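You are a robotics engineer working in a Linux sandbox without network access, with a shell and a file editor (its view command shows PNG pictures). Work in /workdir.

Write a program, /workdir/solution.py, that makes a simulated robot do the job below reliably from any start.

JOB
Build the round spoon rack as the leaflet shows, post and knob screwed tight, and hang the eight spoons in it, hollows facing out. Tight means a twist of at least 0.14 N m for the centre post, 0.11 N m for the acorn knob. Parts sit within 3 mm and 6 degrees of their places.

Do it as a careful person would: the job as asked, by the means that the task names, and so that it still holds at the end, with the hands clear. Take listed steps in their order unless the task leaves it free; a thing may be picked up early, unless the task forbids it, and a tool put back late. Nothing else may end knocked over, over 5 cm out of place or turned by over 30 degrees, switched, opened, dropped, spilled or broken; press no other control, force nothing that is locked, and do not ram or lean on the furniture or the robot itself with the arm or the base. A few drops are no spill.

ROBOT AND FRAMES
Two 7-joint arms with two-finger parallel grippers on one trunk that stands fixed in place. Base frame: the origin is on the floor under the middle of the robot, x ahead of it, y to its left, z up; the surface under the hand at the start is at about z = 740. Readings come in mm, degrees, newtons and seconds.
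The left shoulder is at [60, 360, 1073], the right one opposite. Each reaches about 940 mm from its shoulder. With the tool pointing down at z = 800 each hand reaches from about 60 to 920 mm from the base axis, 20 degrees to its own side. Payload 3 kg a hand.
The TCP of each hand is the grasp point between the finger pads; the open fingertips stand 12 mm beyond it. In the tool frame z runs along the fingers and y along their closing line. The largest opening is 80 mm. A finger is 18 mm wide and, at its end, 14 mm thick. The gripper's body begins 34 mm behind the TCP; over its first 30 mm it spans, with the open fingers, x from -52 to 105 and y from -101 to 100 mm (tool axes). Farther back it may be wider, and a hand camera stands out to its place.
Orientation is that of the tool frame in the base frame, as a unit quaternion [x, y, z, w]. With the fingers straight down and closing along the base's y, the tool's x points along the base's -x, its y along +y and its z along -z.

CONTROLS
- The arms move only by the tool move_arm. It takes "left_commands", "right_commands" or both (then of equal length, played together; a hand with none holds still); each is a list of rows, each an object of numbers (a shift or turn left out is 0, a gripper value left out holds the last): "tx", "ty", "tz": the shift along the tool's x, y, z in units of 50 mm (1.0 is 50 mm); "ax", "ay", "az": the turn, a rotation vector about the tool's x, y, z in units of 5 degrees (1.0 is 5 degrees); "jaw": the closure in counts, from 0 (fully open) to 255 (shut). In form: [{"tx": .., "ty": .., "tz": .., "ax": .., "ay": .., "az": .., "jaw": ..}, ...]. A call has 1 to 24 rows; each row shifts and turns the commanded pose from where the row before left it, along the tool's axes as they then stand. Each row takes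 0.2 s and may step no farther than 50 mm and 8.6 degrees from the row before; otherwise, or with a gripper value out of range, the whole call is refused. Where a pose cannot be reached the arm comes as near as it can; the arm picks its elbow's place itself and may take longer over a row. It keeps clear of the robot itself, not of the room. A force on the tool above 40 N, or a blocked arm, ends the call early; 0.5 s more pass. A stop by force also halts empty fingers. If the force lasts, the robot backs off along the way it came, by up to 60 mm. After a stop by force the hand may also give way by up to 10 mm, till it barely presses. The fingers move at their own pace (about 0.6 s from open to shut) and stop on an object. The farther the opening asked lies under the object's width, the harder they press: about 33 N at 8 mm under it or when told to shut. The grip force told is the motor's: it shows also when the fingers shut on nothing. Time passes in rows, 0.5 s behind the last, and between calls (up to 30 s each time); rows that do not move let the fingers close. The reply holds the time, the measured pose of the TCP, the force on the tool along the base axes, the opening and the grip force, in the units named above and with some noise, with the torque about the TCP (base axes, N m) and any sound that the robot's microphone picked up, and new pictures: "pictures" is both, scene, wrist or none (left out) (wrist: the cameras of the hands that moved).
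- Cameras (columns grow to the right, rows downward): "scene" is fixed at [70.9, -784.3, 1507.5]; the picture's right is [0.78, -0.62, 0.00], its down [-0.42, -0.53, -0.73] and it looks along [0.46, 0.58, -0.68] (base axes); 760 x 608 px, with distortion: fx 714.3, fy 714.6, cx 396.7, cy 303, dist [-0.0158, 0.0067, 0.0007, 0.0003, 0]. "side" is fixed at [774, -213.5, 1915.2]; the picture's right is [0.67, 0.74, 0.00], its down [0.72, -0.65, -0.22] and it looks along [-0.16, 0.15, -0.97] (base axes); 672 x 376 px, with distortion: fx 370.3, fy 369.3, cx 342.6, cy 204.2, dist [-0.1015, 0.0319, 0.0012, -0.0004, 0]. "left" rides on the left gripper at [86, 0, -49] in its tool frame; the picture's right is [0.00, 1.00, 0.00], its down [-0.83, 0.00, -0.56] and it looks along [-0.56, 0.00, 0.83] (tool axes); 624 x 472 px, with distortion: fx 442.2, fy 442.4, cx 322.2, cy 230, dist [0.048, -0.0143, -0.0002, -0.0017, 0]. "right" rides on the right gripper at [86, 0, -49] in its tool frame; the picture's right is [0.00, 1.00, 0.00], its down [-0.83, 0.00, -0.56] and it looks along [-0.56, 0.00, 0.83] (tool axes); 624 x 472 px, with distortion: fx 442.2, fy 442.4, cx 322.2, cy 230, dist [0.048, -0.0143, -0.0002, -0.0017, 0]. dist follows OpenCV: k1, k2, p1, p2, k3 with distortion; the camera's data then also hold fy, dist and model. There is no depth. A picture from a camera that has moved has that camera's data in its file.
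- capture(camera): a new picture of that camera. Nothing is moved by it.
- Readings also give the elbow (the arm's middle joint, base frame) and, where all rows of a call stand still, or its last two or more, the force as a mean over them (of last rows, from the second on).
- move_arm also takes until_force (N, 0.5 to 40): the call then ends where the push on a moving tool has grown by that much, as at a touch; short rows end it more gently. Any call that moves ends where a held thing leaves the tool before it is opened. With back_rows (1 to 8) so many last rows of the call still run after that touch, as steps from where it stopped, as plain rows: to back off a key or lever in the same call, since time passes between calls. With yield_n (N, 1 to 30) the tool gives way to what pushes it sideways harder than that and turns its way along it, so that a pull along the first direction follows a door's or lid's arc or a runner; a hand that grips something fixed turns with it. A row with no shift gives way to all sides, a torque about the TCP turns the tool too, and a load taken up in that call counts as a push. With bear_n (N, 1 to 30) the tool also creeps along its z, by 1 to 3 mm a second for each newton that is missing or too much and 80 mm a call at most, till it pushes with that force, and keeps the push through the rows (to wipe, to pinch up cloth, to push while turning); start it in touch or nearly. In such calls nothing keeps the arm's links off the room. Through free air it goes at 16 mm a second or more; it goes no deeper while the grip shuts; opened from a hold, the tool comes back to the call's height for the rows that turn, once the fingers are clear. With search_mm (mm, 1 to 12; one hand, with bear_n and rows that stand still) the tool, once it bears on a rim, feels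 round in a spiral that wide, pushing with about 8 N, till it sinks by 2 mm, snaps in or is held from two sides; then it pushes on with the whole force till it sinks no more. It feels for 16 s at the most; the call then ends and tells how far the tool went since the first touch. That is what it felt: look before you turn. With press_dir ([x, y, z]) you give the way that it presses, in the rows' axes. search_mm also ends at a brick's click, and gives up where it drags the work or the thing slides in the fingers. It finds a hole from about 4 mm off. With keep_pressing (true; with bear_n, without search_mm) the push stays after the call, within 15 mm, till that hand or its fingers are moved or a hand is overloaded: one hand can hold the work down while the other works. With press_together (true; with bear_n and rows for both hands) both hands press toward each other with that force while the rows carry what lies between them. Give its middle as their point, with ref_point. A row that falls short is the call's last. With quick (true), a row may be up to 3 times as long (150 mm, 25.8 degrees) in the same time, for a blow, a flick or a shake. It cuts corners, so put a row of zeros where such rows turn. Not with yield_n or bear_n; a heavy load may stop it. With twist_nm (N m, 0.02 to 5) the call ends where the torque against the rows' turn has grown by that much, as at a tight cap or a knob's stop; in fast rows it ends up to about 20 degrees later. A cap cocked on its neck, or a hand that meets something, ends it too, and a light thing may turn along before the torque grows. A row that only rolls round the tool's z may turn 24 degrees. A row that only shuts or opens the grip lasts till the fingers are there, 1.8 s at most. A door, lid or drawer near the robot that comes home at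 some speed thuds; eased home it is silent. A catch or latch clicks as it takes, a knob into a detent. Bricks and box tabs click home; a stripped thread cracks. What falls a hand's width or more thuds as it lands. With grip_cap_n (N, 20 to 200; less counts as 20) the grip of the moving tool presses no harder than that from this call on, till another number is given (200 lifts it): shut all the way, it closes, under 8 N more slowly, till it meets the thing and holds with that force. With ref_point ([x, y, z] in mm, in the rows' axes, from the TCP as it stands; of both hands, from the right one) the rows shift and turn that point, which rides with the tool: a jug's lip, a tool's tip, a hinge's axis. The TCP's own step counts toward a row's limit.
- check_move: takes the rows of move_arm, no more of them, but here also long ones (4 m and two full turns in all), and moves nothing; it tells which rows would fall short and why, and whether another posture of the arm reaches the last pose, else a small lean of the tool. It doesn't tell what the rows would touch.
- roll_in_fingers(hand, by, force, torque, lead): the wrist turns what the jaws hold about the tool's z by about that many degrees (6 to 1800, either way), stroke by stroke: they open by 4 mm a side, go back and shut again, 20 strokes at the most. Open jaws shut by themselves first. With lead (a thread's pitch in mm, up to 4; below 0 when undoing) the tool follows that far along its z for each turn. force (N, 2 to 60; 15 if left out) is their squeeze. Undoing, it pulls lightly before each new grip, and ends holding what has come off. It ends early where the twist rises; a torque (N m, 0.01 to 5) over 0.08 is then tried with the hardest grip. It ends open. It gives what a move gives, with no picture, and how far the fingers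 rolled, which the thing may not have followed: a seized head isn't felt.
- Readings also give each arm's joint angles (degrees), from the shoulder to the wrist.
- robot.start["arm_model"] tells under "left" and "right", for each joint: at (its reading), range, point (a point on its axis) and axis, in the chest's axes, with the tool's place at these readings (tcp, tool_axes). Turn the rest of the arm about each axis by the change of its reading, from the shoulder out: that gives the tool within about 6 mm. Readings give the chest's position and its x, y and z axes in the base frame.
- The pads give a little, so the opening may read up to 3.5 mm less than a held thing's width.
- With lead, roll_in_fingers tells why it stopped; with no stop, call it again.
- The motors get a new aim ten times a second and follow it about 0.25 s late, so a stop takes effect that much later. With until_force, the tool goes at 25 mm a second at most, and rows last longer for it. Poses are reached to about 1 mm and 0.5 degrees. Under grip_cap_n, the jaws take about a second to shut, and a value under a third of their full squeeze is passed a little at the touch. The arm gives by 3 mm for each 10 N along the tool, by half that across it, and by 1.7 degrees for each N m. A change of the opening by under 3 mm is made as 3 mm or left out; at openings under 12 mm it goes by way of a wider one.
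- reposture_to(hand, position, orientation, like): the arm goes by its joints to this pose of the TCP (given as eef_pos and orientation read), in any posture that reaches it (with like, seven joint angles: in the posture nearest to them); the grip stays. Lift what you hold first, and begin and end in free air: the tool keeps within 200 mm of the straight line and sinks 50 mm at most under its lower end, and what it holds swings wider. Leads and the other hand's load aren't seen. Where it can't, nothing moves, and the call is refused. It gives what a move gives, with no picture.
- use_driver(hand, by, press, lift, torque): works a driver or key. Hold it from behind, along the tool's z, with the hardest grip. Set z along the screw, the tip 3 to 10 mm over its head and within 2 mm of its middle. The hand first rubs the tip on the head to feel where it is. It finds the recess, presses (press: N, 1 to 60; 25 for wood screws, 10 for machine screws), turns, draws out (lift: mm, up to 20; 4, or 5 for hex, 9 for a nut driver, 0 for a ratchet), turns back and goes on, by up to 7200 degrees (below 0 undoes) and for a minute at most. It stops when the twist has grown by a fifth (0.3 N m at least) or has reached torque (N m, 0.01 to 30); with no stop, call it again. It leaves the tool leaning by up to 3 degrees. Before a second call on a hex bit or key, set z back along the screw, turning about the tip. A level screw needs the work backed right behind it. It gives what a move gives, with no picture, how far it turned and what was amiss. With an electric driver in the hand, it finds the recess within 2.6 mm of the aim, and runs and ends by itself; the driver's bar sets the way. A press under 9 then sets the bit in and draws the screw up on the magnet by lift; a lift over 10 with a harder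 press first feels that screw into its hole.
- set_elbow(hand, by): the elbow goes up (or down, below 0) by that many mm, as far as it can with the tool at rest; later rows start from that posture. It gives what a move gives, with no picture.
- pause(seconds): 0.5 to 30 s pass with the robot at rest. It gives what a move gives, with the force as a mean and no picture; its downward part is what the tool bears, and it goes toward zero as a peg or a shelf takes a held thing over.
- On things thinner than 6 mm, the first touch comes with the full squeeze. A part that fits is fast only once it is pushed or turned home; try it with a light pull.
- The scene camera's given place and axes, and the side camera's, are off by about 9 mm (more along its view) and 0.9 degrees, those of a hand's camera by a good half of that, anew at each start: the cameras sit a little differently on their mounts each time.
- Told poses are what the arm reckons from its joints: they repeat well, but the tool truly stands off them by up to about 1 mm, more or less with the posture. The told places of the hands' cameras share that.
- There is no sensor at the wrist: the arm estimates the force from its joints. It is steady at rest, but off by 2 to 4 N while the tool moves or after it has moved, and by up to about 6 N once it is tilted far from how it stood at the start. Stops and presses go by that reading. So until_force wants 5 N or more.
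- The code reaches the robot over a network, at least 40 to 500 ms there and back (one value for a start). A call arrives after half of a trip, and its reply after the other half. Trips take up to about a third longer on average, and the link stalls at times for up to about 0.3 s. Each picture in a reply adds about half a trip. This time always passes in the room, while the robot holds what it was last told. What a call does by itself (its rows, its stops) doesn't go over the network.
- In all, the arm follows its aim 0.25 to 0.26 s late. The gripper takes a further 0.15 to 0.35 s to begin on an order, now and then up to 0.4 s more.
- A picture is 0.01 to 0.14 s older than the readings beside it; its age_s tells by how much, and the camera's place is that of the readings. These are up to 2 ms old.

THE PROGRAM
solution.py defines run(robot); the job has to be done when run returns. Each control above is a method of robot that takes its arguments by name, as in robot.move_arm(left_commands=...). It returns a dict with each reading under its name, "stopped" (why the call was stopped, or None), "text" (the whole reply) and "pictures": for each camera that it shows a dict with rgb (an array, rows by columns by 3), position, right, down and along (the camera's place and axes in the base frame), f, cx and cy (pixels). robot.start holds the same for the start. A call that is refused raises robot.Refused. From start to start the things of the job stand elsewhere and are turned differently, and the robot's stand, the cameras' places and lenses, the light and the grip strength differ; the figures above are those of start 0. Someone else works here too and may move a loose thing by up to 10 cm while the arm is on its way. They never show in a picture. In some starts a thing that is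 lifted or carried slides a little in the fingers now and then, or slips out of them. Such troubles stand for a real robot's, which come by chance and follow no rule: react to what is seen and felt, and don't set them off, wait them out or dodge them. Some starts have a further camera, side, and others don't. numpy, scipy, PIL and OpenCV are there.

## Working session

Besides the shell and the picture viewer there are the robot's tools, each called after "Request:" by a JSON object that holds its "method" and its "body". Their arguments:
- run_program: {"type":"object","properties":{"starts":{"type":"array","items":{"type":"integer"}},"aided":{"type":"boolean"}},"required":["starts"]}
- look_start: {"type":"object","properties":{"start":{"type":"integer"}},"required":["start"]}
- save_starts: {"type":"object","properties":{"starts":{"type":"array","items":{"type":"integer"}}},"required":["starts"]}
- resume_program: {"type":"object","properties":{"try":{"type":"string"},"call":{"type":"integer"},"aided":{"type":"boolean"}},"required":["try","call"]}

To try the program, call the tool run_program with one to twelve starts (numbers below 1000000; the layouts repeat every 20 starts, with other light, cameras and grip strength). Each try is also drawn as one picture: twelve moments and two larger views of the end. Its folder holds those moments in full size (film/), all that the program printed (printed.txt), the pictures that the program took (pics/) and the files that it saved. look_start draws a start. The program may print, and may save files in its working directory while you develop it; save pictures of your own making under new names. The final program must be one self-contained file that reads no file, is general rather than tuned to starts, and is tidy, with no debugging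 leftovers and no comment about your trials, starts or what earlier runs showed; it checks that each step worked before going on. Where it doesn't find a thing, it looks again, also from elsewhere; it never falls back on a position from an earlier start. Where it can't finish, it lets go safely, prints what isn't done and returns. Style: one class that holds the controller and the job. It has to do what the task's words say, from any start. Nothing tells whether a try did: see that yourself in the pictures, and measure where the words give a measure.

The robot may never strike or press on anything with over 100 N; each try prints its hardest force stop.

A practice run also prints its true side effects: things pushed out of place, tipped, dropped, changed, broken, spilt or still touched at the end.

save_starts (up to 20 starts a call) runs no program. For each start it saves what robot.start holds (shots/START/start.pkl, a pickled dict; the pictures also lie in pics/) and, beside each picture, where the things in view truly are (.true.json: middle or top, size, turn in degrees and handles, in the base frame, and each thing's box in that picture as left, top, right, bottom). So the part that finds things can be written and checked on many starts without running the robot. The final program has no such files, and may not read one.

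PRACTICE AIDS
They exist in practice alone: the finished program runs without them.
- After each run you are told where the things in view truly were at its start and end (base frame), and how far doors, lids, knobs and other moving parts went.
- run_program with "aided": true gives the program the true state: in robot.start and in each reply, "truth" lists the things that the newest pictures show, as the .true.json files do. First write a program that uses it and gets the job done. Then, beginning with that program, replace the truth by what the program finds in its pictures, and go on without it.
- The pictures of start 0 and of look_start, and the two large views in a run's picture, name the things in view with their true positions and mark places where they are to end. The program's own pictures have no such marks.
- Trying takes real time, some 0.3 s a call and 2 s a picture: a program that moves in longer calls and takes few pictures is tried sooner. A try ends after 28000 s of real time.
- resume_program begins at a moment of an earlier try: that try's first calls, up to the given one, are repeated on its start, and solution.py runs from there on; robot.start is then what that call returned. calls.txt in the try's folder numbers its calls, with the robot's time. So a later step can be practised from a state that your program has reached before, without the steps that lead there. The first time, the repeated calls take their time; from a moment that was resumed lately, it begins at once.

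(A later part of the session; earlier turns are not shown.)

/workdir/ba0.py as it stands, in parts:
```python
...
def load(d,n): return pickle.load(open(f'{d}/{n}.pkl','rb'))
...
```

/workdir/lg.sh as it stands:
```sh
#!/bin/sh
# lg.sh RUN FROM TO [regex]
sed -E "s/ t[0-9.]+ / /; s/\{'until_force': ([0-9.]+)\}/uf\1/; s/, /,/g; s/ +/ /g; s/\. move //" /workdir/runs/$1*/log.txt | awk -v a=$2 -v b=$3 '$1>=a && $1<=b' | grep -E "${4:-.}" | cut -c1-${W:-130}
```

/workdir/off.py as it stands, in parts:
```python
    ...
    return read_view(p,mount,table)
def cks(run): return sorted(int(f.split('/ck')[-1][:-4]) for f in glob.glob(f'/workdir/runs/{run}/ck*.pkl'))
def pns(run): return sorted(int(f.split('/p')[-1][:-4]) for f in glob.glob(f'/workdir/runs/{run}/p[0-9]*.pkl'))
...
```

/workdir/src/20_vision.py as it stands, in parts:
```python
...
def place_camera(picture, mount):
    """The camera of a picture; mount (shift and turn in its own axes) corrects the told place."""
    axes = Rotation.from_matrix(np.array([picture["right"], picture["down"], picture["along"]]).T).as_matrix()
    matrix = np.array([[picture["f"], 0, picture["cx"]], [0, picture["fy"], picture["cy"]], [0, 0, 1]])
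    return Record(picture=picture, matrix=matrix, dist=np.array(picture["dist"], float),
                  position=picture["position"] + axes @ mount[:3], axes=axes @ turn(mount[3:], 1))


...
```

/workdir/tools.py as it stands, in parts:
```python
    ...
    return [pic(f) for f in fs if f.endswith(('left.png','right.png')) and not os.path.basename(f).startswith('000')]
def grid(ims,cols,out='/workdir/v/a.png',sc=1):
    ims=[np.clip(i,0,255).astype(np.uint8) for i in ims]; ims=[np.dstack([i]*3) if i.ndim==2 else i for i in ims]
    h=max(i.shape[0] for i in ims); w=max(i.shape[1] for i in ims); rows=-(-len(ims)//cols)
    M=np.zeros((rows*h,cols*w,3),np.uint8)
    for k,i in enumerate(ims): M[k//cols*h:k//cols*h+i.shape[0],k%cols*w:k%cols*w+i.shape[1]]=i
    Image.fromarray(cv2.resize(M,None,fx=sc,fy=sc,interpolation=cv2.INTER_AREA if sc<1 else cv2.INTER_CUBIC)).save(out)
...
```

Request:
{"method": "run_program", "body": {"starts": [41,42,43,44,45,46,47,48,49,50,51,52]}}

```text
start 41: the program ran to its end; ended at 480 s after 301 calls; force stops 1, the hardest at 40 N; side effects: none; picture: runs/036_start41/film.png
truly, at the start (base frame, mm): spoon rack foot middle [470.0, -24.0, 819.0], turned -86.0 degrees; large spoon wheel middle [524.0, -319.0, 753.0], turned 176.0 degrees; small crown wheel middle [364.0, -527.0, 751.0], turned 109.0 degrees; boxwood spindle middle [301.0, -222.0, 784.0], turned -93.0 degrees; boxwood spindle middle [299.0, -264.0, 784.0], turned -93.0 degrees; boxwood spindle middle [297.0, -306.0, 784.0], turned -93.0 degrees; boxwood spindle middle [295.0, -348.0, 784.0], turned -93.0 degrees; boxwood spindle middle [345.0, -224.0, 784.0], turned -93.0 degrees; boxwood spindle middle [343.0, -266.0, 784.0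], turned -93.0 degrees; boxwood spindle middle [341.0, -308.0, 784.0], turned -93.0 degrees; boxwood spindle middle [339.0, -350.0, 784.0], turned -93.0 degrees; boxwood spoon middle [360.0, 290.0, 756.0], turned -88.0 degrees; boxwood spoon middle [361.0, 232.0, 756.0], turned -88.0 degrees; boxwood spoon middle [363.0, 175.0, 756.0], turned -88.0 degrees; boxwood spoon middle [365.0, 117.0, 756.0], turned -88.0 degrees; boxwood spoon middle [565.0, 310.0, 756.0], turned -96.0 degrees
truly, at the end (base frame, mm): spoon rack foot middle [469.0, -24.0, 819.0], turned 166.0 degrees; large spoon wheel middle [468.0, -24.0, 878.0], turned 98.0 degrees; small crown wheel middle [364.0, -527.0, 751.0], turned 109.0 degrees; boxwood spindle middle [301.0, -222.0, 784.0], turned -93.0 degrees; boxwood spindle middle [299.0, -264.0, 784.0], turned -93.0 degrees; boxwood spindle middle [297.0, -306.0, 784.0], turned -93.0 degrees; boxwood spindle middle [295.0, -348.0, 784.0], turned -93.0 degrees; boxwood spindle middle [345.0, -224.0, 784.0], turned -93.0 degrees; boxwood spindle middle [343.0, -266.0, 784.0], turned -93.0 degrees; boxwood spindle middle [341.0, -308.0, 784.0], turned -93.0 degrees; boxwood spindle middle [339.0, -350.0, 784.0], turned -93.0 degrees; boxwood spoon middle [360.0, 290.0, 756.0], turned -88.0 degrees; boxwood spoon middle [361.0, 232.0, 756.0], turned -88.0 degrees; boxwood spoon middle [363.0, 175.0, 756.0], turned -88.0 degrees; boxwood spoon middle [499.0, 432.0, 745.0], turned -120.0 degrees; boxwood spoon middle [565.0, 310.0, 756.0], turned -96.0 degrees
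Trouble: the knob is not where it was.
Trouble: the right hand finds no way to [ 295. -348.  812.].
Trouble: the right hand finds no way to [ 295. -348.  812.].
Trouble: the right hand finds no way to [ 295. -348.  812.].
Trouble: the right hand finds no way to [ 295. -348.  812.].
Trouble: the right hand finds no way to [ 295. -348.  812.].
Trouble: the right hand finds no way to [ 295. -348.  812.].
Not done: set the spindles; press the crown on; start the knob; tighten the knob; hang the spoons; turn the rack back.

start 42: the program ran to its end; ended at 434 s after 263 calls; force stops 0; side effects: none; picture: runs/036_start42/film.png
truly, at the start (base frame, mm): spoon rack foot middle [483.0, -96.0, 819.0], turned 69.0 degrees; large spoon wheel middle [519.0, -311.0, 753.0], turned -90.0 degrees; small crown wheel middle [459.0, -504.0, 751.0], turned -105.0 degrees; boxwood spindle middle [320.0, -229.0, 784.0], turned -81.0 degrees; boxwood spindle middle [327.0, -271.0, 784.0], turned -81.0 degrees; boxwood spindle middle [333.0, -312.0, 784.0], turned -81.0 degrees; boxwood spindle middle [340.0, -354.0, 784.0], turned -81.0 degrees; boxwood spindle middle [364.0, -222.0, 784.0], turned -81.0 degrees; boxwood spindle middle [370.0, -264.0, 784.0], turned -81.0 degrees; boxwood spindle middle [377.0, -305.0, 784.0], turned -81.0 degrees; boxwood spindle middle [383.0, -347.0, 784.0], turned -81.0 degrees; boxwood spoon middle [367.0, 342.0, 756.0], turned -102.0 degrees; boxwood spoon middle [355.0, 285.0, 756.0], turned -102.0 degrees; boxwood spoon middle [343.0, 228.0, 756.0], turned -102.0 degrees; boxwood spoon middle [331.0, 171.0, 756.0], turned -102.0 degrees; boxwood spoon middle [584.0, 327.0, 756.0], turned -88.0 degrees
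truly, at the end (base frame, mm): spoon rack foot middle [483.0, -97.0, 819.0], turned 4.0 degrees; large spoon wheel middle [482.0, -97.0, 878.0], turned -130.0 degrees; small crown wheel middle [459.0, -504.0, 751.0], turned -105.0 degrees; boxwood spindle middle [320.0, -229.0, 784.0], turned -81.0 degrees; boxwood spindle middle [327.0, -271.0, 784.0], turned -81.0 degrees; boxwood spindle middle [333.0, -312.0, 784.0], turned -81.0 degrees; boxwood spindle middle [340.0, -354.0, 784.0], turned -81.0 degrees; boxwood spindle middle [364.0, -222.0, 784.0], turned -81.0 degrees; boxwood spindle middle [370.0, -264.0, 784.0], turned -81.0 degrees; boxwood spindle middle [377.0, -305.0, 784.0], turned -81.0 degrees; boxwood spindle middle [383.0, -347.0, 784.0], turned -81.0 degrees; boxwood spoon middle [367.0, 342.0, 756.0], turned -102.0 degrees; boxwood spoon middle [355.0, 285.0, 756.0], turned -102.0 degrees; boxwood spoon middle [343.0, 228.0, 756.0], turned -102.0 degrees; boxwood spoon middle [331.0, 171.0, 756.0], turned -102.0 degrees; boxwood spoon middle [584.0, 327.0, 756.0], turned -88.0 degrees
Trouble: the knob is not where it was.
Trouble: the right hand finds no way to [ 320. -228.  812.].
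Trouble: the right hand finds no way to [ 320. -228.  812.].
Trouble: the right hand finds no way to [ 320. -228.  812.].
Trouble: the right hand finds no way to [ 320. -228.  812.].
Trouble: the right hand finds no way to [ 320. -228.  812.].
Trouble: the right hand finds no way to [ 320. -228.  812.].
Not done: set the spindles; press the crown on; start the knob; tighten the knob; hang the spoons; turn the rack back.

start 43: the program ran to its end; ended at 1510 s after 1012 calls; force stops 0; side effects: none; picture: runs/036_start43/film.png
truly, at the start (base frame, mm): spoon rack foot middle [657.0, -112.0, 819.0], turned 20.0 degrees; large spoon wheel middle [734.0, -339.0, 753.0], turned -89.0 degrees; small crown wheel middle [499.0, -542.0, 751.0], turned -122.0 degrees; boxwood spindle middle [453.0, -224.0, 784.0], turned -101.0 degrees; boxwood spindle middle [446.0, -265.0, 784.0], turned -101.0 degrees; boxwood spindle middle [438.0, -306.0, 784.0], turned -101.0 degrees; boxwood spindle middle [430.0, -348.0, 784.0], turned -101.0 degrees; boxwood spindle middle [497.0, -232.0, 784.0], turned -101.0 degrees; boxwood spindle middle [489.0, -273.0, 784.0], turned -101.0 degrees; boxwood spindle middle [481.0, -315.0, 784.0], turned -101.0 degrees; boxwood spindle middle [474.0, -356.0, 784.0], turned -101.0 degrees; boxwood spoon middle [489.0, 322.0, 756.0], turned -81.0 degrees; boxwood spoon middle [498.0, 265.0, 756.0], turned -81.0 degrees; boxwood spoon middle [507.0, 208.0, 756.0], turned -81.0 degrees; boxwood spoon middle [516.0, 150.0, 756.0], turned -81.0 degrees; boxwood spoon middle [705.0, 276.0, 756.0], turned -94.0 degrees
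truly, at the end (base frame, mm): spoon rack foot middle [662.0, -93.0, 819.0], turned 0.0 degrees; large spoon wheel middle [663.0, -93.0, 878.0], turned -84.0 degrees; small crown wheel middle [662.0, -93.0, 944.0], turned 5.0 degrees; boxwood spindle middle [614.0, -79.0, 905.0], turned 175.0 degrees; boxwood spindle middle [639.0, -49.0, 905.0], turned 146.0 degrees; boxwood spindle middle [677.0, -45.0, 905.0], turned 130.0 degrees; boxwood spindle middle [706.0, -70.0, 905.0], turned 136.0 degrees; boxwood spindle middle [686.0, -137.0, 905.0], turned 42.0 degrees; boxwood spindle middle [648.0, -141.0, 905.0], turned -6.0 degrees; boxwood spindle middle [618.0, -117.0, 905.0], turned -69.0 degrees; boxwood spoon middle [714.0, -32.0, 863.0], turned 143.0 degrees; boxwood spoon middle [612.0, 400.0, 745.0], turned -102.0 degrees; boxwood spoon middle [507.0, 208.0, 756.0], turned -81.0 degrees; boxwood spoon middle [516.0, 150.0, 756.0], turned -81.0 degrees; boxwood spoon middle [583.0, -101.0, 863.0], turned -85.0 degrees; boxwood spoon middle [601.0, -43.0, 863.0], turned -130.0 degrees
Trouble: the left hand missed the knob.
Trouble: the knob is not where it was.
Trouble: the right hand missed the spoon.
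Trouble: the right hand finds no way to [ 330. -560. 1150.].
Trouble: the right hand finds no way to [ 330. -560. 1150.].
Trouble: the right hand finds no way to [ 330. -560. 1150.].
Trouble: the right hand finds no way to [ 330. -560. 1150.].
Trouble: the right hand finds no way to [ 330. -560. 1150.].
Not done: hang the spoons.

start 44: the program ran to its end; ended at 1647 s after 1035 calls; force stops 0; side effects: none; picture: runs/036_start44/film.png
truly, at the start (base frame, mm): spoon rack foot middle [597.0, -12.0, 819.0], turned 65.0 degrees; large spoon wheel middle [636.0, -330.0, 753.0], turned -89.0 degrees; small crown wheel middle [434.0, -450.0, 751.0], turned -78.0 degrees; boxwood spindle middle [401.0, -143.0, 784.0], turned -102.0 degrees; boxwood spindle middle [393.0, -184.0, 784.0], turned -102.0 degrees; boxwood spindle middle [384.0, -225.0, 784.0], turned -102.0 degrees; boxwood spindle middle [376.0, -266.0, 784.0], turned -102.0 degrees; boxwood spindle middle [444.0, -152.0, 784.0], turned -102.0 degrees; boxwood spindle middle [436.0, -193.0, 784.0], turned -102.0 degrees; boxwood spindle middle [428.0, -234.0, 784.0], turned -102.0 degrees; boxwood spindle middle [419.0, -275.0, 784.0], turned -102.0 degrees; boxwood spoon middle [443.0, 309.0, 756.0], turned -90.0 degrees; boxwood spoon middle [443.0, 251.0, 756.0], turned -90.0 degrees; boxwood spoon middle [443.0, 193.0, 756.0], turned -90.0 degrees; boxwood spoon middle [443.0, 135.0, 756.0], turned -90.0 degrees; boxwood spoon middle [660.0, 299.0, 756.0], turned -89.0 degrees
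truly, at the end (base frame, mm): spoon rack foot middle [596.0, -22.0, 819.0], turned 42.0 degrees; large spoon wheel middle [597.0, -22.0, 878.0], turned -84.0 degrees; small crown wheel middle [597.0, -22.0, 944.0], turned 6.0 degrees; boxwood spindle middle [549.0, -8.0, 905.0], turned 169.0 degrees; boxwood spindle middle [573.0, 22.0, 905.0], turned 127.0 degrees; boxwood spindle middle [611.0, 26.0, 905.0], turned 129.0 degrees; boxwood spindle middle [641.0, 3.0, 905.0], turned -138.0 degrees; boxwood spindle middle [645.0, -36.0, 905.0], turned 41.0 degrees; boxwood spindle middle [621.0, -65.0, 905.0], turned 41.0 degrees; boxwood spindle middle [583.0, -70.0, 905.0], turned -7.0 degrees; boxwood spindle middle [553.0, -46.0, 905.0], turned -95.0 degrees; boxwood spoon middle [676.0, -13.0, 863.0], turned 96.0 degrees; boxwood spoon middle [517.0, -31.0, 863.0], turned -84.0 degrees; boxwood spoon middle [588.0, 57.0, 863.0], turned -174.0 degrees; boxwood spoon middle [534.0, 28.0, 863.0], turned -128.0 degrees; boxwood spoon middle [659.0, -72.0, 863.0], turned 51.0 degrees
The rack is built and its eight spoons hang in it.

start 45: the program ran to its end; ended at 402 s after 227 calls; force stops 0; side effects: none; picture: runs/036_start45/film.png
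truly, at the start (base frame, mm): spoon rack foot middle [580.0, -60.0, 819.0], turned -173.0 degrees; large spoon wheel middle [613.0, -296.0, 753.0], turned 87.0 degrees; small crown wheel middle [418.0, -485.0, 751.0], turned -79.0 degrees; boxwood spindle middle [418.0, -191.0, 784.0], turned -92.0 degrees; boxwood spindle middle [417.0, -233.0, 784.0], turned -92.0 degrees; boxwood spindle middle [415.0, -275.0, 784.0], turned -92.0 degrees; boxwood spindle middle [414.0, -317.0, 784.0], turned -92.0 degrees; boxwood spindle middle [462.0, -193.0, 784.0], turned -92.0 degrees; boxwood spindle middle [461.0, -235.0, 784.0], turned -92.0 degrees; boxwood spindle middle [459.0, -277.0, 784.0], turned -92.0 degrees; boxwood spindle middle [458.0, -319.0, 784.0], turned -92.0 degrees; boxwood spoon middle [461.0, 232.0, 756.0], turned -91.0 degrees; boxwood spoon middle [460.0, 174.0, 756.0], turned -91.0 degrees; boxwood spoon middle [459.0, 116.0, 756.0], turned -91.0 degrees; boxwood spoon middle [457.0, 58.0, 756.0], turned -91.0 degrees; boxwood spoon middle [646.0, 302.0, 756.0], turned -90.0 degrees
truly, at the end (base frame, mm): spoon rack foot middle [580.0, -60.0, 819.0], turned -173.0 degrees; large spoon wheel middle [579.0, -60.0, 878.0], turned 113.0 degrees; small crown wheel middle [418.0, -485.0, 751.0], turned -79.0 degrees; boxwood spindle middle [418.0, -191.0, 784.0], turned -92.0 degrees; boxwood spindle middle [417.0, -233.0, 784.0], turned -92.0 degrees; boxwood spindle middle [415.0, -275.0, 784.0], turned -92.0 degrees; boxwood spindle middle [414.0, -317.0, 784.0], turned -92.0 degrees; boxwood spindle middle [462.0, -193.0, 784.0], turned -92.0 degrees; boxwood spindle middle [461.0, -235.0, 784.0], turned -92.0 degrees; boxwood spindle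 middle [459.0, -277.0, 784.0], turned -92.0 degrees; boxwood spindle middle [458.0, -319.0, 784.0], turned -92.0 degrees; boxwood spoon middle [461.0, 232.0, 756.0], turned -91.0 degrees; boxwood spoon middle [460.0, 174.0, 756.0], turned -91.0 degrees; boxwood spoon middle [459.0, 116.0, 756.0], turned -91.0 degrees; boxwood spoon middle [512.0, 385.0, 745.0], turned -60.0 degrees; boxwood spoon middle [646.0, 302.0, 756.0], turned -90.0 degrees
Trouble: the post is not where it was.
Trouble: the post is not where it was.
Trouble: the post is not where it was.
Trouble: the post is not where it was.
Trouble: the post is not where it was.
Trouble: the post is not where it was.
Not done: start the centre post; tighten the centre post; set the spindles; press the crown on; start the knob; tighten the knob; hang the spoons.

start 46: the program ran to its end; ended at 603 s after 441 calls; force stops 0; side effects: none; picture: runs/036_start46/film.png
truly, at the start (base frame, mm): spoon rack foot middle [553.0, -174.0, 819.0], turned 5.0 degrees; large spoon wheel middle [642.0, -373.0, 753.0], turned -87.0 degrees; small crown wheel middle [472.0, -562.0, 751.0], turned -87.0 degrees; boxwood spindle middle [371.0, -187.0, 784.0], turned -91.0 degrees; boxwood spindle middle [371.0, -229.0, 784.0], turned -91.0 degrees; boxwood spindle middle [370.0, -271.0, 784.0], turned -91.0 degrees; boxwood spindle middle [369.0, -313.0, 784.0], turned -91.0 degrees; boxwood spindle middle [415.0, -187.0, 784.0], turned -91.0 degrees; boxwood spindle middle [415.0, -229.0, 784.0], turned -91.0 degrees; boxwood spindle middle [414.0, -271.0, 784.0], turned -91.0 degrees; boxwood spindle middle [413.0, -313.0, 784.0], turned -91.0 degrees; boxwood spoon middle [465.0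, 276.0, 756.0], turned -92.0 degrees; boxwood spoon middle [463.0, 218.0, 756.0], turned -92.0 degrees; boxwood spoon middle [461.0, 160.0, 756.0], turned -92.0 degrees; boxwood spoon middle [460.0, 102.0, 756.0], turned -92.0 degrees; boxwood spoon middle [650.0, 262.0, 756.0], turned -95.0 degrees
truly, at the end (base frame, mm): spoon rack foot middle [552.0, -171.0, 819.0], turned -87.0 degrees; large spoon wheel middle [551.0, -170.0, 878.0], turned -153.0 degrees; small crown wheel middle [472.0, -562.0, 751.0], turned -87.0 degrees; boxwood spindle middle [548.0, -121.0, 905.0], turned -168.0 degrees; boxwood spindle middle [584.0, -132.0, 905.0], turned -111.0 degrees; boxwood spindle middle [602.0, -166.0, 905.0], turned 23.0 degrees; boxwood spindle middle [591.0, -202.0, 905.0], turned 29.0 degrees; boxwood spindle middle [416.0, -186.0, 784.0], turned -91.0 degrees; boxwood spindle middle [415.0, -228.0, 784.0], turned -91.0 degrees; boxwood spindle middle [501.0, -174.0, 905.0], turned -109.0 degrees; boxwood spindle middle [513.0, -138.0, 905.0], turned -154.0 degrees; boxwood spoon middle [465.0, 276.0, 756.0], turned -92.0 degrees; boxwood spoon middle [463.0, 218.0, 756.0], turned -92.0 degrees; boxwood spoon middle [461.0, 160.0, 756.0], turned -92.0 degrees; boxwood spoon middle [460.0, 102.0, 756.0], turned -92.0 degrees; boxwood spoon middle [650.0, 262.0, 756.0], turned -95.0 degrees
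Trouble: the right hand finds no way to [ 414. -230.  812.].
Trouble: the right hand finds no way to [ 414. -230.  812.].
Trouble: the right hand finds no way to [ 414. -230.  812.].
Trouble: the right hand finds no way to [ 414. -230.  812.].
Trouble: the right hand finds no way to [ 414. -230.  812.].
Trouble: the right hand finds no way to [ 414. -230.  812.].
Not done: set the spindles; press the crown on; start the knob; tighten the knob; hang the spoons; turn the rack back.

start 47: the program ran to its end; ended at 302 s after 163 calls; force stops 0; side effects: none; picture: runs/036_start47/film.png
truly, at the start (base frame, mm): spoon rack foot middle [554.0, 41.0, 819.0], turned 16.0 degrees; large spoon wheel middle [658.0, -277.0, 753.0], turned 6.0 degrees; small crown wheel middle [449.0, -402.0, 751.0], turned 92.0 degrees; boxwood spindle middle [428.0, -133.0, 784.0], turned -87.0 degrees; boxwood spindle middle [430.0, -175.0, 784.0], turned -87.0 degrees; boxwood spindle middle [432.0, -217.0, 784.0], turned -87.0 degrees; boxwood spindle middle [435.0, -259.0, 784.0], turned -87.0 degrees; boxwood spindle middle [472.0, -131.0, 784.0], turned -87.0 degrees; boxwood spindle middle [474.0, -173.0, 784.0], turned -87.0 degrees; boxwood spindle middle [476.0, -214.0, 784.0], turned -87.0 degrees; boxwood spindle middle [479.0, -256.0, 784.0], turned -87.0 degrees; boxwood spoon middle [390.0, 379.0, 756.0], turned -87.0 degrees; boxwood spoon middle [393.0, 321.0, 756.0], turned -87.0 degrees; boxwood spoon middle [396.0, 263.0, 756.0], turned -87.0 degrees; boxwood spoon middle [399.0, 205.0, 756.0], turned -87.0 degrees; boxwood spoon middle [567.0, 368.0, 756.0], turned -87.0 degrees
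truly, at the end (base frame, mm): spoon rack foot middle [554.0, 41.0, 819.0], turned 16.0 degrees; large spoon wheel middle [658.0, -277.0, 753.0], turned 6.0 degrees; small crown wheel middle [449.0, -402.0, 751.0], turned 92.0 degrees; boxwood spindle middle [428.0, -133.0, 784.0], turned -87.0 degrees; boxwood spindle middle [430.0, -175.0, 784.0], turned -87.0 degrees; boxwood spindle middle [432.0, -217.0, 784.0], turned -87.0 degrees; boxwood spindle middle [435.0, -259.0, 784.0], turned -87.0 degrees; boxwood spindle middle [472.0, -131.0, 784.0], turned -87.0 degrees; boxwood spindle middle [474.0, -173.0, 784.0], turned -87.0 degrees; boxwood spindle middle [476.0, -214.0, 784.0], turned -87.0 degrees; boxwood spindle middle [479.0, -256.0, 784.0], turned -87.0 degrees; boxwood spoon middle [390.0, 379.0, 756.0], turned -87.0 degrees; boxwood spoon middle [393.0, 321.0, 756.0], turned -87.0 degrees; boxwood spoon middle [396.0, 263.0, 756.0], turned -87.0 degrees; boxwood spoon middle [399.0, 205.0, 756.0], turned -87.0 degrees; boxwood spoon middle [567.0, 368.0, 756.0], turned -87.0 degrees
Trouble: no knob is to be seen.
Trouble: no knob is to be seen.
Trouble: no knob is to be seen.
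Trouble: no knob is to be seen.
Trouble: no knob is to be seen.
Trouble: no knob is to be seen.
Not done: set the large wheel on the foot; start the centre post; tighten the centre post; set the spindles; press the crown on; start the knob; tighten the knob; hang the spoons.

start 48: the program ran to its end; ended at 2278 s after 1220 calls; force stops 0; side effects: none; picture: runs/036_start48/film.png
truly, at the start (base frame, mm): spoon rack foot middle [622.0, -39.0, 819.0], turned -109.0 degrees; large spoon wheel middle [609.0, -308.0, 753.0], turned -89.0 degrees; small crown wheel middle [467.0, -556.0, 751.0], turned -28.0 degrees; boxwood spindle middle [404.0, -218.0, 784.0], turned -88.0 degrees; boxwood spindle middle [406.0, -260.0, 784.0], turned -88.0 degrees; boxwood spindle middle [407.0, -302.0, 784.0], turned -88.0 degrees; boxwood spindle middle [408.0, -344.0, 784.0], turned -88.0 degrees; boxwood spindle middle [448.0, -216.0, 784.0], turned -88.0 degrees; boxwood spindle middle [450.0, -258.0, 784.0], turned -88.0 degrees; boxwood spindle middle [451.0, -300.0, 784.0], turned -88.0 degrees; boxwood spindle middle [452.0, -342.0, 784.0], turned -88.0 degrees; boxwood spoon middle [435.0, 267.0, 756.0], turned -82.0 degrees; boxwood spoon middle [443.0, 210.0, 756.0], turned -82.0 degrees; boxwood spoon middle [452.0, 152.0, 756.0], turned -82.0 degrees; boxwood spoon middle [460.0, 95.0, 756.0], turned -82.0 degrees; boxwood spoon middle [703.0, 292.0, 756.0], turned -105.0 degrees
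truly, at the end (base frame, mm): spoon rack foot middle [625.0, -38.0, 819.0], turned -127.0 degrees; large spoon wheel middle [626.0, -38.0, 878.0], turned -74.0 degrees; small crown wheel middle [625.0, -38.0, 944.0], turned 61.0 degrees; boxwood spindle middle [576.0, -33.0, 905.0], turned -160.0 degrees; boxwood spindle middle [594.0, 0.0, 905.0], turned 171.0 degrees; boxwood spindle middle [631.0, 12.0, 905.0], turned -73.0 degrees; boxwood spindle middle [664.0, -7.0, 905.0], turned 62.0 degrees; boxwood spindle middle [675.0, -44.0, 905.0], turned 72.0 degrees; boxwood spindle middle [657.0, -77.0, 905.0], turned 61.0 degrees; boxwood spindle middle [620.0, -88.0, 905.0], turned -1.0 degrees; boxwood spindle middle [587.0, -69.0, 905.0], turned -59.0 degrees; boxwood spoon middle [664.0, 32.0, 863.0], turned 151.0 degrees; boxwood spoon middle [603.0, 38.0, 863.0], turned -165.0 degrees; boxwood spoon middle [696.0, -77.0, 863.0], turned 62.0 degrees; boxwood spoon middle [702.0, -16.0, 863.0], turned 106.0 degrees; boxwood spoon middle [648.0, -116.0, 863.0], turned 16.0 degrees
Trouble: the crown does not go down over the spindles.
The rack is built and its eight spoons hang in it.

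start 49: the program ran to its end; ended at 421 s after 397 calls; force stops 0; side effects: none; picture: runs/036_start49/film.png
truly, at the start (base frame, mm): spoon rack foot middle [565.0, -205.0, 819.0], turned -170.0 degrees; large spoon wheel middle [570.0, -456.0, 753.0], turned -85.0 degrees; small crown wheel middle [380.0, -566.0, 751.0], turned -86.0 degrees; boxwood spindle middle [352.0, -329.0, 784.0], turned -80.0 degrees; boxwood spindle middle [359.0, -370.0, 784.0], turned -80.0 degrees; boxwood spindle middle [367.0, -412.0, 784.0], turned -80.0 degrees; boxwood spindle middle [374.0, -453.0, 784.0], turned -80.0 degrees; boxwood spindle middle [396.0, -321.0, 784.0], turned -80.0 degrees; boxwood spindle middle [403.0, -363.0, 784.0], turned -80.0 degrees; boxwood spindle middle [410.0, -404.0, 784.0], turned -80.0 degrees; boxwood spindle middle [417.0, -446.0, 784.0], turned -80.0 degrees; boxwood spoon middle [413.0, 228.0, 756.0], turned -96.0 degrees; boxwood spoon middle [407.0, 170.0, 756.0], turned -96.0 degrees; boxwood spoon middle [401.0, 112.0, 756.0], turned -96.0 degrees; boxwood spoon middle [394.0, 55.0, 756.0], turned -96.0 degrees; boxwood spoon middle [618.0, 180.0, 756.0], turned -97.0 degrees
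truly, at the end (base frame, mm): spoon rack foot middle [568.0, -207.0, 819.0], turned 94.0 degrees; large spoon wheel middle [567.0, -207.0, 878.0], turned -160.0 degrees; small crown wheel middle [380.0, -566.0, 751.0], turned -86.0 degrees; boxwood spindle middle [352.0, -329.0, 784.0], turned -80.0 degrees; boxwood spindle middle [359.0, -370.0, 784.0], turned -80.0 degrees; boxwood spindle middle [367.0, -412.0, 784.0], turned -80.0 degrees; boxwood spindle middle [374.0, -453.0, 784.0], turned -80.0 degrees; boxwood spindle middle [396.0, -321.0, 784.0], turned -80.0 degrees; boxwood spindle middle [403.0, -363.0, 784.0], turned -80.0 degrees; boxwood spindle middle [410.0, -404.0, 784.0], turned -80.0 degrees; boxwood spindle middle [417.0, -446.0, 784.0], turned -80.0 degrees; boxwood spoon middle [413.0, 228.0, 756.0], turned -96.0 degrees; boxwood spoon middle [407.0, 170.0, 756.0], turned -96.0 degrees; boxwood spoon middle [401.0, 112.0, 756.0], turned -96.0 degrees; boxwood spoon middle [394.0, 55.0, 756.0], turned -96.0 degrees; boxwood spoon middle [618.0, 180.0, 756.0], turned -97.0 degrees
Trouble: the right hand finds no way to [ 352. -328.  812.].
Trouble: the right hand finds no way to [ 352. -328.  812.].
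Trouble: the right hand finds no way to [ 352. -328.  812.].
Trouble: the right hand finds no way to [ 352. -328.  812.].
Trouble: the right hand finds no way to [ 352. -328.  812.].
Trouble: the right hand finds no way to [ 352. -328.  812.].
Not done: set the spindles; press the crown on; start the knob; tighten the knob; hang the spoons; turn the rack back.

start 50: the program ran to its end; ended at 2151 s after 1202 calls; force stops 0; side effects: rack spoon1 on the floor; picture: runs/036_start50/film.png
truly, at the start (base frame, mm): spoon rack foot middle [616.0, -17.0, 819.0], turned -25.0 degrees; large spoon wheel middle [596.0, -239.0, 753.0], turned -167.0 degrees; small crown wheel middle [462.0, -543.0, 751.0], turned 151.0 degrees; boxwood spindle middle [370.0, -240.0, 784.0], turned -89.0 degrees; boxwood spindle middle [371.0, -282.0, 784.0], turned -89.0 degrees; boxwood spindle middle [372.0, -324.0, 784.0], turned -89.0 degrees; boxwood spindle middle [373.0, -366.0, 784.0], turned -89.0 degrees; boxwood spindle middle [414.0, -239.0, 784.0], turned -89.0 degrees; boxwood spindle middle [415.0, -281.0, 784.0], turned -89.0 degrees; boxwood spindle middle [416.0, -323.0, 784.0], turned -89.0 degrees; boxwood spindle middle [417.0, -365.0, 784.0], turned -89.0 degrees; boxwood spoon middle [441.0, 344.0, 756.0], turned -83.0 degrees; boxwood spoon middle [448.0, 287.0, 756.0], turned -83.0 degrees; boxwood spoon middle [456.0, 229.0, 756.0], turned -83.0 degrees; boxwood spoon middle [463.0, 172.0, 756.0], turned -83.0 degrees; boxwood spoon middle [647.0, 293.0, 756.0], turned -92.0 degrees
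truly, at the end (base frame, mm): spoon rack foot middle [630.0, -22.0, 819.0], turned -89.0 degrees; large spoon wheel middle [631.0, -22.0, 878.0], turned 152.0 degrees; small crown wheel middle [631.0, -22.0, 944.0], turned -163.0 degrees; boxwood spindle middle [600.0, 17.0, 905.0], turned -79.0 degrees; boxwood spindle middle [636.0, 28.0, 905.0], turned 66.0 degrees; boxwood spindle middle [670.0, 10.0, 905.0], turned 21.0 degrees; boxwood spindle middle [681.0, -26.0, 905.0], turned 66.0 degrees; boxwood spindle middle [626.0, -71.0, 905.0], turned -27.0 degrees; boxwood spindle middle [663.0, -60.0, 905.0], turned -125.0 degrees; boxwood spindle middle [592.0, -53.0, 905.0], turned -30.0 degrees; boxwood spindle middle [581.0, -17.0, 905.0], turned -46.0 degrees; boxwood spoon middle [209.0, 283.0, 7.0], turned -173.0 degrees; boxwood spoon middle [708.0, 2.0, 863.0], turned 107.0 degrees; boxwood spoon middle [561.0, 17.0, 863.0], turned -118.0 degrees; boxwood spoon middle [593.0, -92.0, 863.0], turned -29.0 degrees; boxwood spoon middle [555.0, -45.0, 863.0], turned -74.0 degrees
Trouble: the spindle slipped out of the right hand.
Trouble: the knob is not where it was.
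Trouble: the spoon slipped out of the right hand.
Trouble: no spoon is to be seen.
Trouble: no spoon is to be seen.
Trouble: no spoon is to be seen.
Trouble: no spoon is to be seen.
Trouble: no spoon is to be seen.
Trouble: no spoon is to be seen.
Not done: hang the spoons; turn the rack back.

start 51: the program ran to its end; ended at 1823 s after 1014 calls; force stops 0; side effects: none; picture: runs/036_start51/film.png
truly, at the start (base frame, mm): spoon rack foot middle [676.0, -11.0, 819.0], turned 88.0 degrees; large spoon wheel middle [655.0, -270.0, 753.0], turned -80.0 degrees; small crown wheel middle [605.0, -562.0, 751.0], turned 82.0 degrees; boxwood spindle middle [430.0, -198.0, 784.0], turned -94.0 degrees; boxwood spindle middle [427.0, -240.0, 784.0], turned -94.0 degrees; boxwood spindle middle [424.0, -282.0, 784.0], turned -94.0 degrees; boxwood spindle middle [421.0, -323.0, 784.0], turned -94.0 degrees; boxwood spindle middle [473.0, -201.0, 784.0], turned -94.0 degrees; boxwood spindle middle [471.0, -243.0, 784.0], turned -94.0 degrees; boxwood spindle middle [468.0, -285.0, 784.0], turned -94.0 degrees; boxwood spindle middle [465.0, -326.0, 784.0], turned -94.0 degrees; boxwood spoon middle [480.0, 324.0, 756.0], turned -89.0 degrees; boxwood spoon middle [481.0, 266.0, 756.0], turned -89.0 degrees; boxwood spoon middle [482.0, 208.0, 756.0], turned -89.0 degrees; boxwood spoon middle [483.0, 150.0, 756.0], turned -89.0 degrees; boxwood spoon middle [658.0, 341.0, 756.0], turned -88.0 degrees
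truly, at the end (base frame, mm): spoon rack foot middle [680.0, -4.0, 819.0], turned 78.0 degrees; large spoon wheel middle [681.0, -4.0, 878.0], turned -75.0 degrees; small crown wheel middle [680.0, -4.0, 944.0], turned -165.0 degrees; boxwood spindle middle [631.0, 3.0, 905.0], turned -150.0 degrees; boxwood spindle middle [650.0, 36.0, 905.0], turned -165.0 degrees; boxwood spindle middle [687.0, 46.0, 905.0], turned 149.0 degrees; boxwood spindle middle [720.0, 26.0, 905.0], turned 147.0 degrees; boxwood spindle middle [730.0, -11.0, 905.0], turned 60.0 degrees; boxwood spindle middle [711.0, -44.0, 905.0], turned 53.0 degrees; boxwood spindle middle [674.0, -54.0, 906.0], turned 3.0 degrees; boxwood spindle middle [640.0, -34.0, 905.0], turned -42.0 degrees; boxwood spoon middle [611.0, 35.0, 863.0], turned -120.0 degrees; boxwood spoon middle [758.0, 16.0, 863.0], turned 106.0 degrees; boxwood spoon middle [660.0, 73.0, 863.0], turned -165.0 degrees; boxwood spoon middle [720.0, 65.0, 863.0], turned 150.0 degrees; boxwood spoon middle [750.0, -44.0, 863.0], turned 60.0 degrees
The rack is built and its eight spoons hang in it.

start 52: the program ran to its end; ended at 461 s after 398 calls; force stops 0; side effects: none; picture: runs/036_start52/film.png
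truly, at the start (base frame, mm): spoon rack foot middle [620.0, 41.0, 819.0], turned -33.0 degrees; large spoon wheel middle [608.0, -205.0, 753.0], turned -103.0 degrees; small crown wheel middle [448.0, -431.0, 751.0], turned 129.0 degrees; boxwood spindle middle [372.0, -130.0, 784.0], turned -93.0 degrees; boxwood spindle middle [370.0, -172.0, 784.0], turned -93.0 degrees; boxwood spindle middle [368.0, -214.0, 784.0], turned -93.0 degrees; boxwood spindle middle [366.0, -256.0, 784.0], turned -93.0 degrees; boxwood spindle middle [416.0, -132.0, 784.0], turned -93.0 degrees; boxwood spindle middle [414.0, -174.0, 784.0], turned -93.0 degrees; boxwood spindle middle [412.0, -216.0, 784.0], turned -93.0 degrees; boxwood spindle middle [410.0, -258.0, 784.0], turned -93.0 degrees; boxwood spoon middle [428.0, 434.0, 756.0], turned -86.0 degrees; boxwood spoon middle [432.0, 376.0, 756.0], turned -86.0 degrees; boxwood spoon middle [436.0, 318.0, 756.0], turned -86.0 degrees; boxwood spoon middle [440.0, 260.0, 756.0], turned -86.0 degrees; boxwood spoon middle [632.0, 406.0, 756.0], turned -86.0 degrees
truly, at the end (base frame, mm): spoon rack foot middle [623.0, 47.0, 819.0], turned -150.0 degrees; large spoon wheel middle [622.0, 47.0, 878.0], turned 133.0 degrees; small crown wheel middle [448.0, -431.0, 751.0], turned 129.0 degrees; boxwood spindle middle [372.0, -130.0, 784.0], turned -93.0 degrees; boxwood spindle middle [370.0, -172.0, 784.0], turned -93.0 degrees; boxwood spindle middle [368.0, -214.0, 784.0], turned -93.0 degrees; boxwood spindle middle [366.0, -256.0, 784.0], turned -93.0 degrees; boxwood spindle middle [416.0, -132.0, 784.0], turned -93.0 degrees; boxwood spindle middle [414.0, -174.0, 784.0], turned -93.0 degrees; boxwood spindle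 middle [412.0, -216.0, 784.0], turned -93.0 degrees; boxwood spindle middle [410.0, -258.0, 784.0], turned -93.0 degrees; boxwood spoon middle [428.0, 434.0, 756.0], turned -86.0 degrees; boxwood spoon middle [432.0, 376.0, 756.0], turned -86.0 degrees; boxwood spoon middle [436.0, 318.0, 756.0], turned -86.0 degrees; boxwood spoon middle [440.0, 260.0, 756.0], turned -86.0 degrees; boxwood spoon middle [632.0, 406.0, 756.0], turned -86.0 degrees
Trouble: the right hand finds no way to [ 368. -256.  812.].
Trouble: the right hand finds no way to [ 368. -256.  812.].
Trouble: the right hand finds no way to [ 368. -256.  812.].
Trouble: the right hand finds no way to [ 368. -256.  812.].
Trouble: the right hand finds no way to [ 368. -256.  812.].
Trouble: the right hand finds no way to [ 368. -256.  812.].
Not done: set the spindles; press the crown on; start the knob; tighten the knob; hang the spoons; turn the rack back.
```

```bash
cd /workdir && ls runs/036_start44/film | head -20 && python3 -c "
from PIL import Image
im=Image.open('runs/036_start44/film.png'); print(im.size)"; grep -h wall runs/036_start48/log.txt | tail -1
```

```text
00_0s.png
01_54s.png
02_113s.png
03_162s.png
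04_254s.png
05_393s.png
06_602s.png
07_782s.png
08_970s.png
09_1133s.png
10_1401s.png
11_1647s.png
(1280, 1000)
1218  wall 3240 cpu 122 {'reposture_to': 686, 'capture': 190, 'move_arm': 2142}
```

View /workdir/runs/036_start44/film.png

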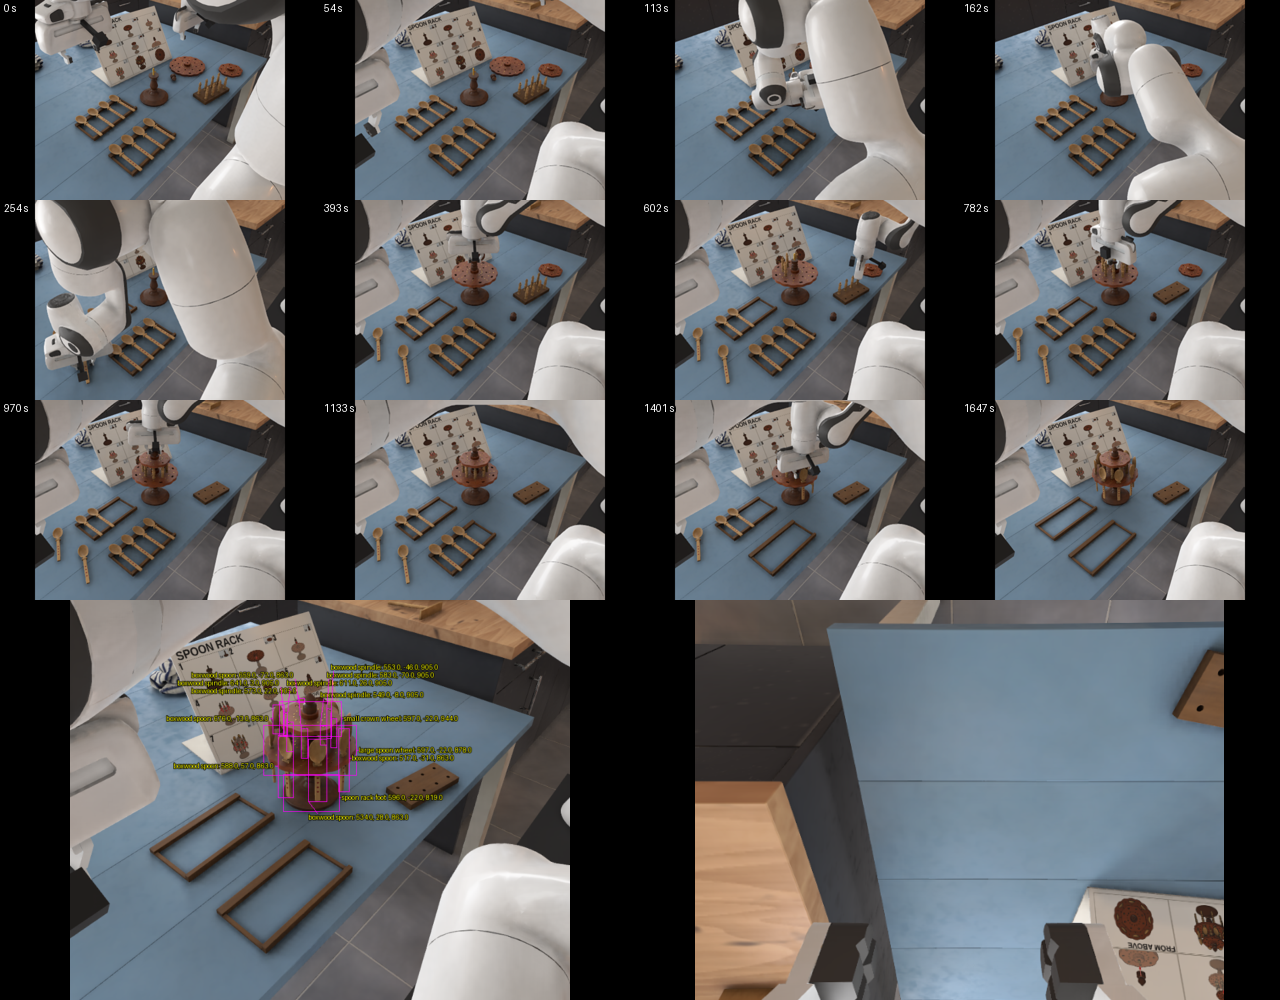

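```bash
cd /workdir && cat > endv.py <<'E'
import sys,glob,json,numpy as np,cv2,pickle,re
from PIL import Image
ims=[]
for run in sys.argv[1:]:
  for d in sorted(glob.glob(f'/workdir/runs/{run}*')):
    f=sorted(glob.glob(d+'/film/*.png'))[-1]; im=np.array(Image.open(f).convert('RGB'))
    c=json.load(open(glob.glob(d+'/pics/000_scene.json')[0]))
    st=pickle.load(open(max(glob.glob(d+'/ck*.pkl'),key=lambda f:int(re.findall(r'ck(\d+)',f)[0])),'rb'))
    if st['rack'] is None: continue
    l=(st['rack'][0]-c['position'])@np.array([c['right'],c['down'],c['along']]).T; k=im.shape[1]/760*0+1
    u,v=c['f']*l[:2]/l[2]+[c['cx'],c['cy']]; r=c['f']*150/l[2]
    M=np.array([[160/r,0,160-160/r*u],[0,160/r,170-160/r*v]]); o=cv2.warpAffine(im,M,(320,330),flags=cv2.INTER_CUBIC); o=np.uint8(255*(o/255)**.7)
    cv2.putText(o,d.split('start')[1],(4,16),0,.6,(255,255,0),2); ims.append(o)
cols=min(4,len(ims)); ims+=[ims[0]*0]*(-len(ims)%cols)
Image.fromarray(np.vstack([np.hstack(ims[i:i+cols]) for i in range(0,len(ims),cols)])).save('/workdir/v/a.png')
E
python3 endv.py 036_start44 036_start48 036_start51 036_start50; for s in 41 42 46 49 52; do echo == $s; ./lg.sh 036_start$s 0 2000 '!|REFUSED|STOP [^f]' | head -8; done
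```

```text
== 41
 44 ! grasp OutOfReach the left hand finds no way to [ 326. -151. 758.]
 60 l [533.1,392.4,758.0] F[-0.2,2.3,-2.6] Tz0.63 w26.9 q[11,34,-10,120,-11,53,-20] uf6 STOP stopped in row 6 (left hand): the for
 69 ! grasp Trouble the knob is not where it was
 69 ! fetch Trouble the knob is not where it was
 69 ! upend Trouble the knob is not where it was
 69 ! make_room Trouble the knob is not where it was
 69 ! mount_wheel Trouble the knob is not where it was
 96 r [643.5,-443.9,770.8] F[-0.8,-1.3,0.2] Tz0.28 w24.1 q[-2,36,-6,116,8,28,-13] uf6 STOP stopped in row 6 (right hand): the forc
== 42
 50 ! grasp Trouble the knob is not where it was
 50 ! fetch Trouble the knob is not where it was
 50 ! upend Trouble the knob is not where it was
 50 ! make_room Trouble the knob is not where it was
 50 ! mount_wheel Trouble the knob is not where it was
 78 r [559.9,-456.1,772.3] F[0.0,-0.5,1.9] Tz0.06 w24.3 q[-10,27,-1,134,1,19,-12] uf6 STOP stopped in row 6 (right hand): the forc
 79 r [559.8,-456.2,772.1] F[-0.3,-0.8,1.3] Tz-0.09 w24.3 q[-10,27,-1,134,1,19,-12] uf6 STOP stopped in row 2 (right hand): the fo
 112 r [633.0,-479.9,787.7] F[-0.3,1.2,2.3] Tz0.27 w25.5 q[-10,33,-2,118,2,28,-13] uf6 STOP stopped in row 6 (right hand): the for
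== 46
 47 ! grasp OutOfReach the left hand finds no way to [ 456. -106. 758.]
 60 l [400.6,31.9,759.4] F[-0.1,0.0,1.6] Tz-0.02 w25.5 q[36,27,3,137,-80,15,-95] uf6 STOP stopped in row 6 (left hand): the force 
 61 l [400.4,31.8,759.4] F[-0.3,0.2,1.2] Tz-0.08 w25.5 q[36,27,3,137,-80,15,-95] uf6 STOP stopped in row 1 (left hand): the force 
 89 r [380.0,-12.1,771.2] F[0.7,-0.2,0.0] Tz-0.03 w24.4 q[32,25,12,140,-18,16,60] uf6 STOP stopped in row 6 (right hand): the forc
 90 r [380.0,-12.3,771.1] F[1.1,-0.3,0.6] Tz0.11 w24.4 q[32,25,12,140,-18,16,60] uf6 STOP stopped in row 1 (right hand): the force
 122 r [452.3,12.3,783.0] F[0.5,-0.1,0.2] Tz-0.24 w25.9 q[29,30,13,127,-17,25,56] uf6 STOP stopped in row 6 (right hand): the forc
 147 r [553.8,-175.0,891.1] F[0.9,0.5,-2.1] Tz-0.06 w33.1 q[15,13,6,132,-2,35,22] uf8 STOP stopped in row 9 (right hand): the forc
 171 r [554.1,-174.6,942.4] F[1.4,0.5,1.2] Tz-0.16 w25.4 q[-1,7,22,131,-4,42,-171] uf6 STOP stopped in row 3 (right hand): the for
== 49
 74 r [392.1,-35.6,768.4] F[1.2,1.3,1.0] Tz0.02 w24.0 q[34,24,8,142,-13,14,54] uf6 STOP stopped in row 6 (right hand): the force o
 105 r [344.0,-96.6,783.5] F[0.7,1.5,0.1] Tz-0.01 w25.6 q[30,15,9,156,-14,9,52] uf6 STOP stopped in row 6 (right hand): the force 
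 130 r [566.5,-204.7,891.2] F[1.6,1.0,-1.1] Tz0.16 w33.2 q[10,13,7,132,-3,36,19] uf8 STOP stopped in row 9 (right hand): the force
 153 r [564.9,-205.1,942.4] F[0.5,0.2,2.0] Tz-0.04 w25.2 q[-13,8,30,130,-6,43,-174] uf6 STOP stopped in row 3 (right hand): the fo
 154 r [564.9,-205.1,942.4] F[1.2,0.7,1.8] Tz-0.05 w25.2 q[-13,8,30,130,-6,43,-174] uf6 STOP stopped in row 2 (right hand): the fo
 232 REFUSED reposture_to it found no way there; nothing moved
 233 REFUSED reposture_to it found no way there; nothing moved
 234 REFUSED reposture_to it found no way there; nothing moved
== 52
 75 r [524.1,-336.1,768.9] F[-1.4,-0.8,1.4] Tz0.38 w24.0 q[10,24,-6,142,10,14,-5] uf6 STOP stopped in row 6 (right hand): the forc
 106 r [596.7,-359.5,783.1] F[-0.8,0.7,0.3] Tz0.21 w25.8 q[5,28,-4,129,6,23,-4] uf6 STOP stopped in row 6 (right hand): the force 
 125 l [408.9,147.8,752.2] F[0.9,-0.8,1.1] Tz-0.05 w10.0 q[19,23,7,150,-23,7,19] uf6 STOP stopped in row 6 (left hand): the force 
 153 r [621.9,41.4,892.0] F[-1.3,0.2,-0.5] Tz0.1 w33.0 q[30,36,7,93,-6,51,38] uf8 STOP stopped in row 9 (right hand): the force on
 154 r [622.0,41.4,891.9] F[-1.1,0.0,-0.7] Tz0.05 w33.0 q[30,37,7,93,-6,51,39] uf8 STOP stopped in row 2 (right hand): the force o
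 177 r [620.8,41.4,942.6] F[-1.9,-3.2,0.8] Tz0.21 w25.2 q[9,36,32,92,-22,58,-147] uf6 STOP stopped in row 3 (right hand): the forc
 178 r [620.8,41.5,942.6] F[-1.5,-1.9,0.0] Tz0.27 w25.2 q[9,36,32,92,-22,58,-147] uf6 STOP stopped in row 2 (right hand): the forc
 257 REFUSED reposture_to it found no way there; nothing moved
```

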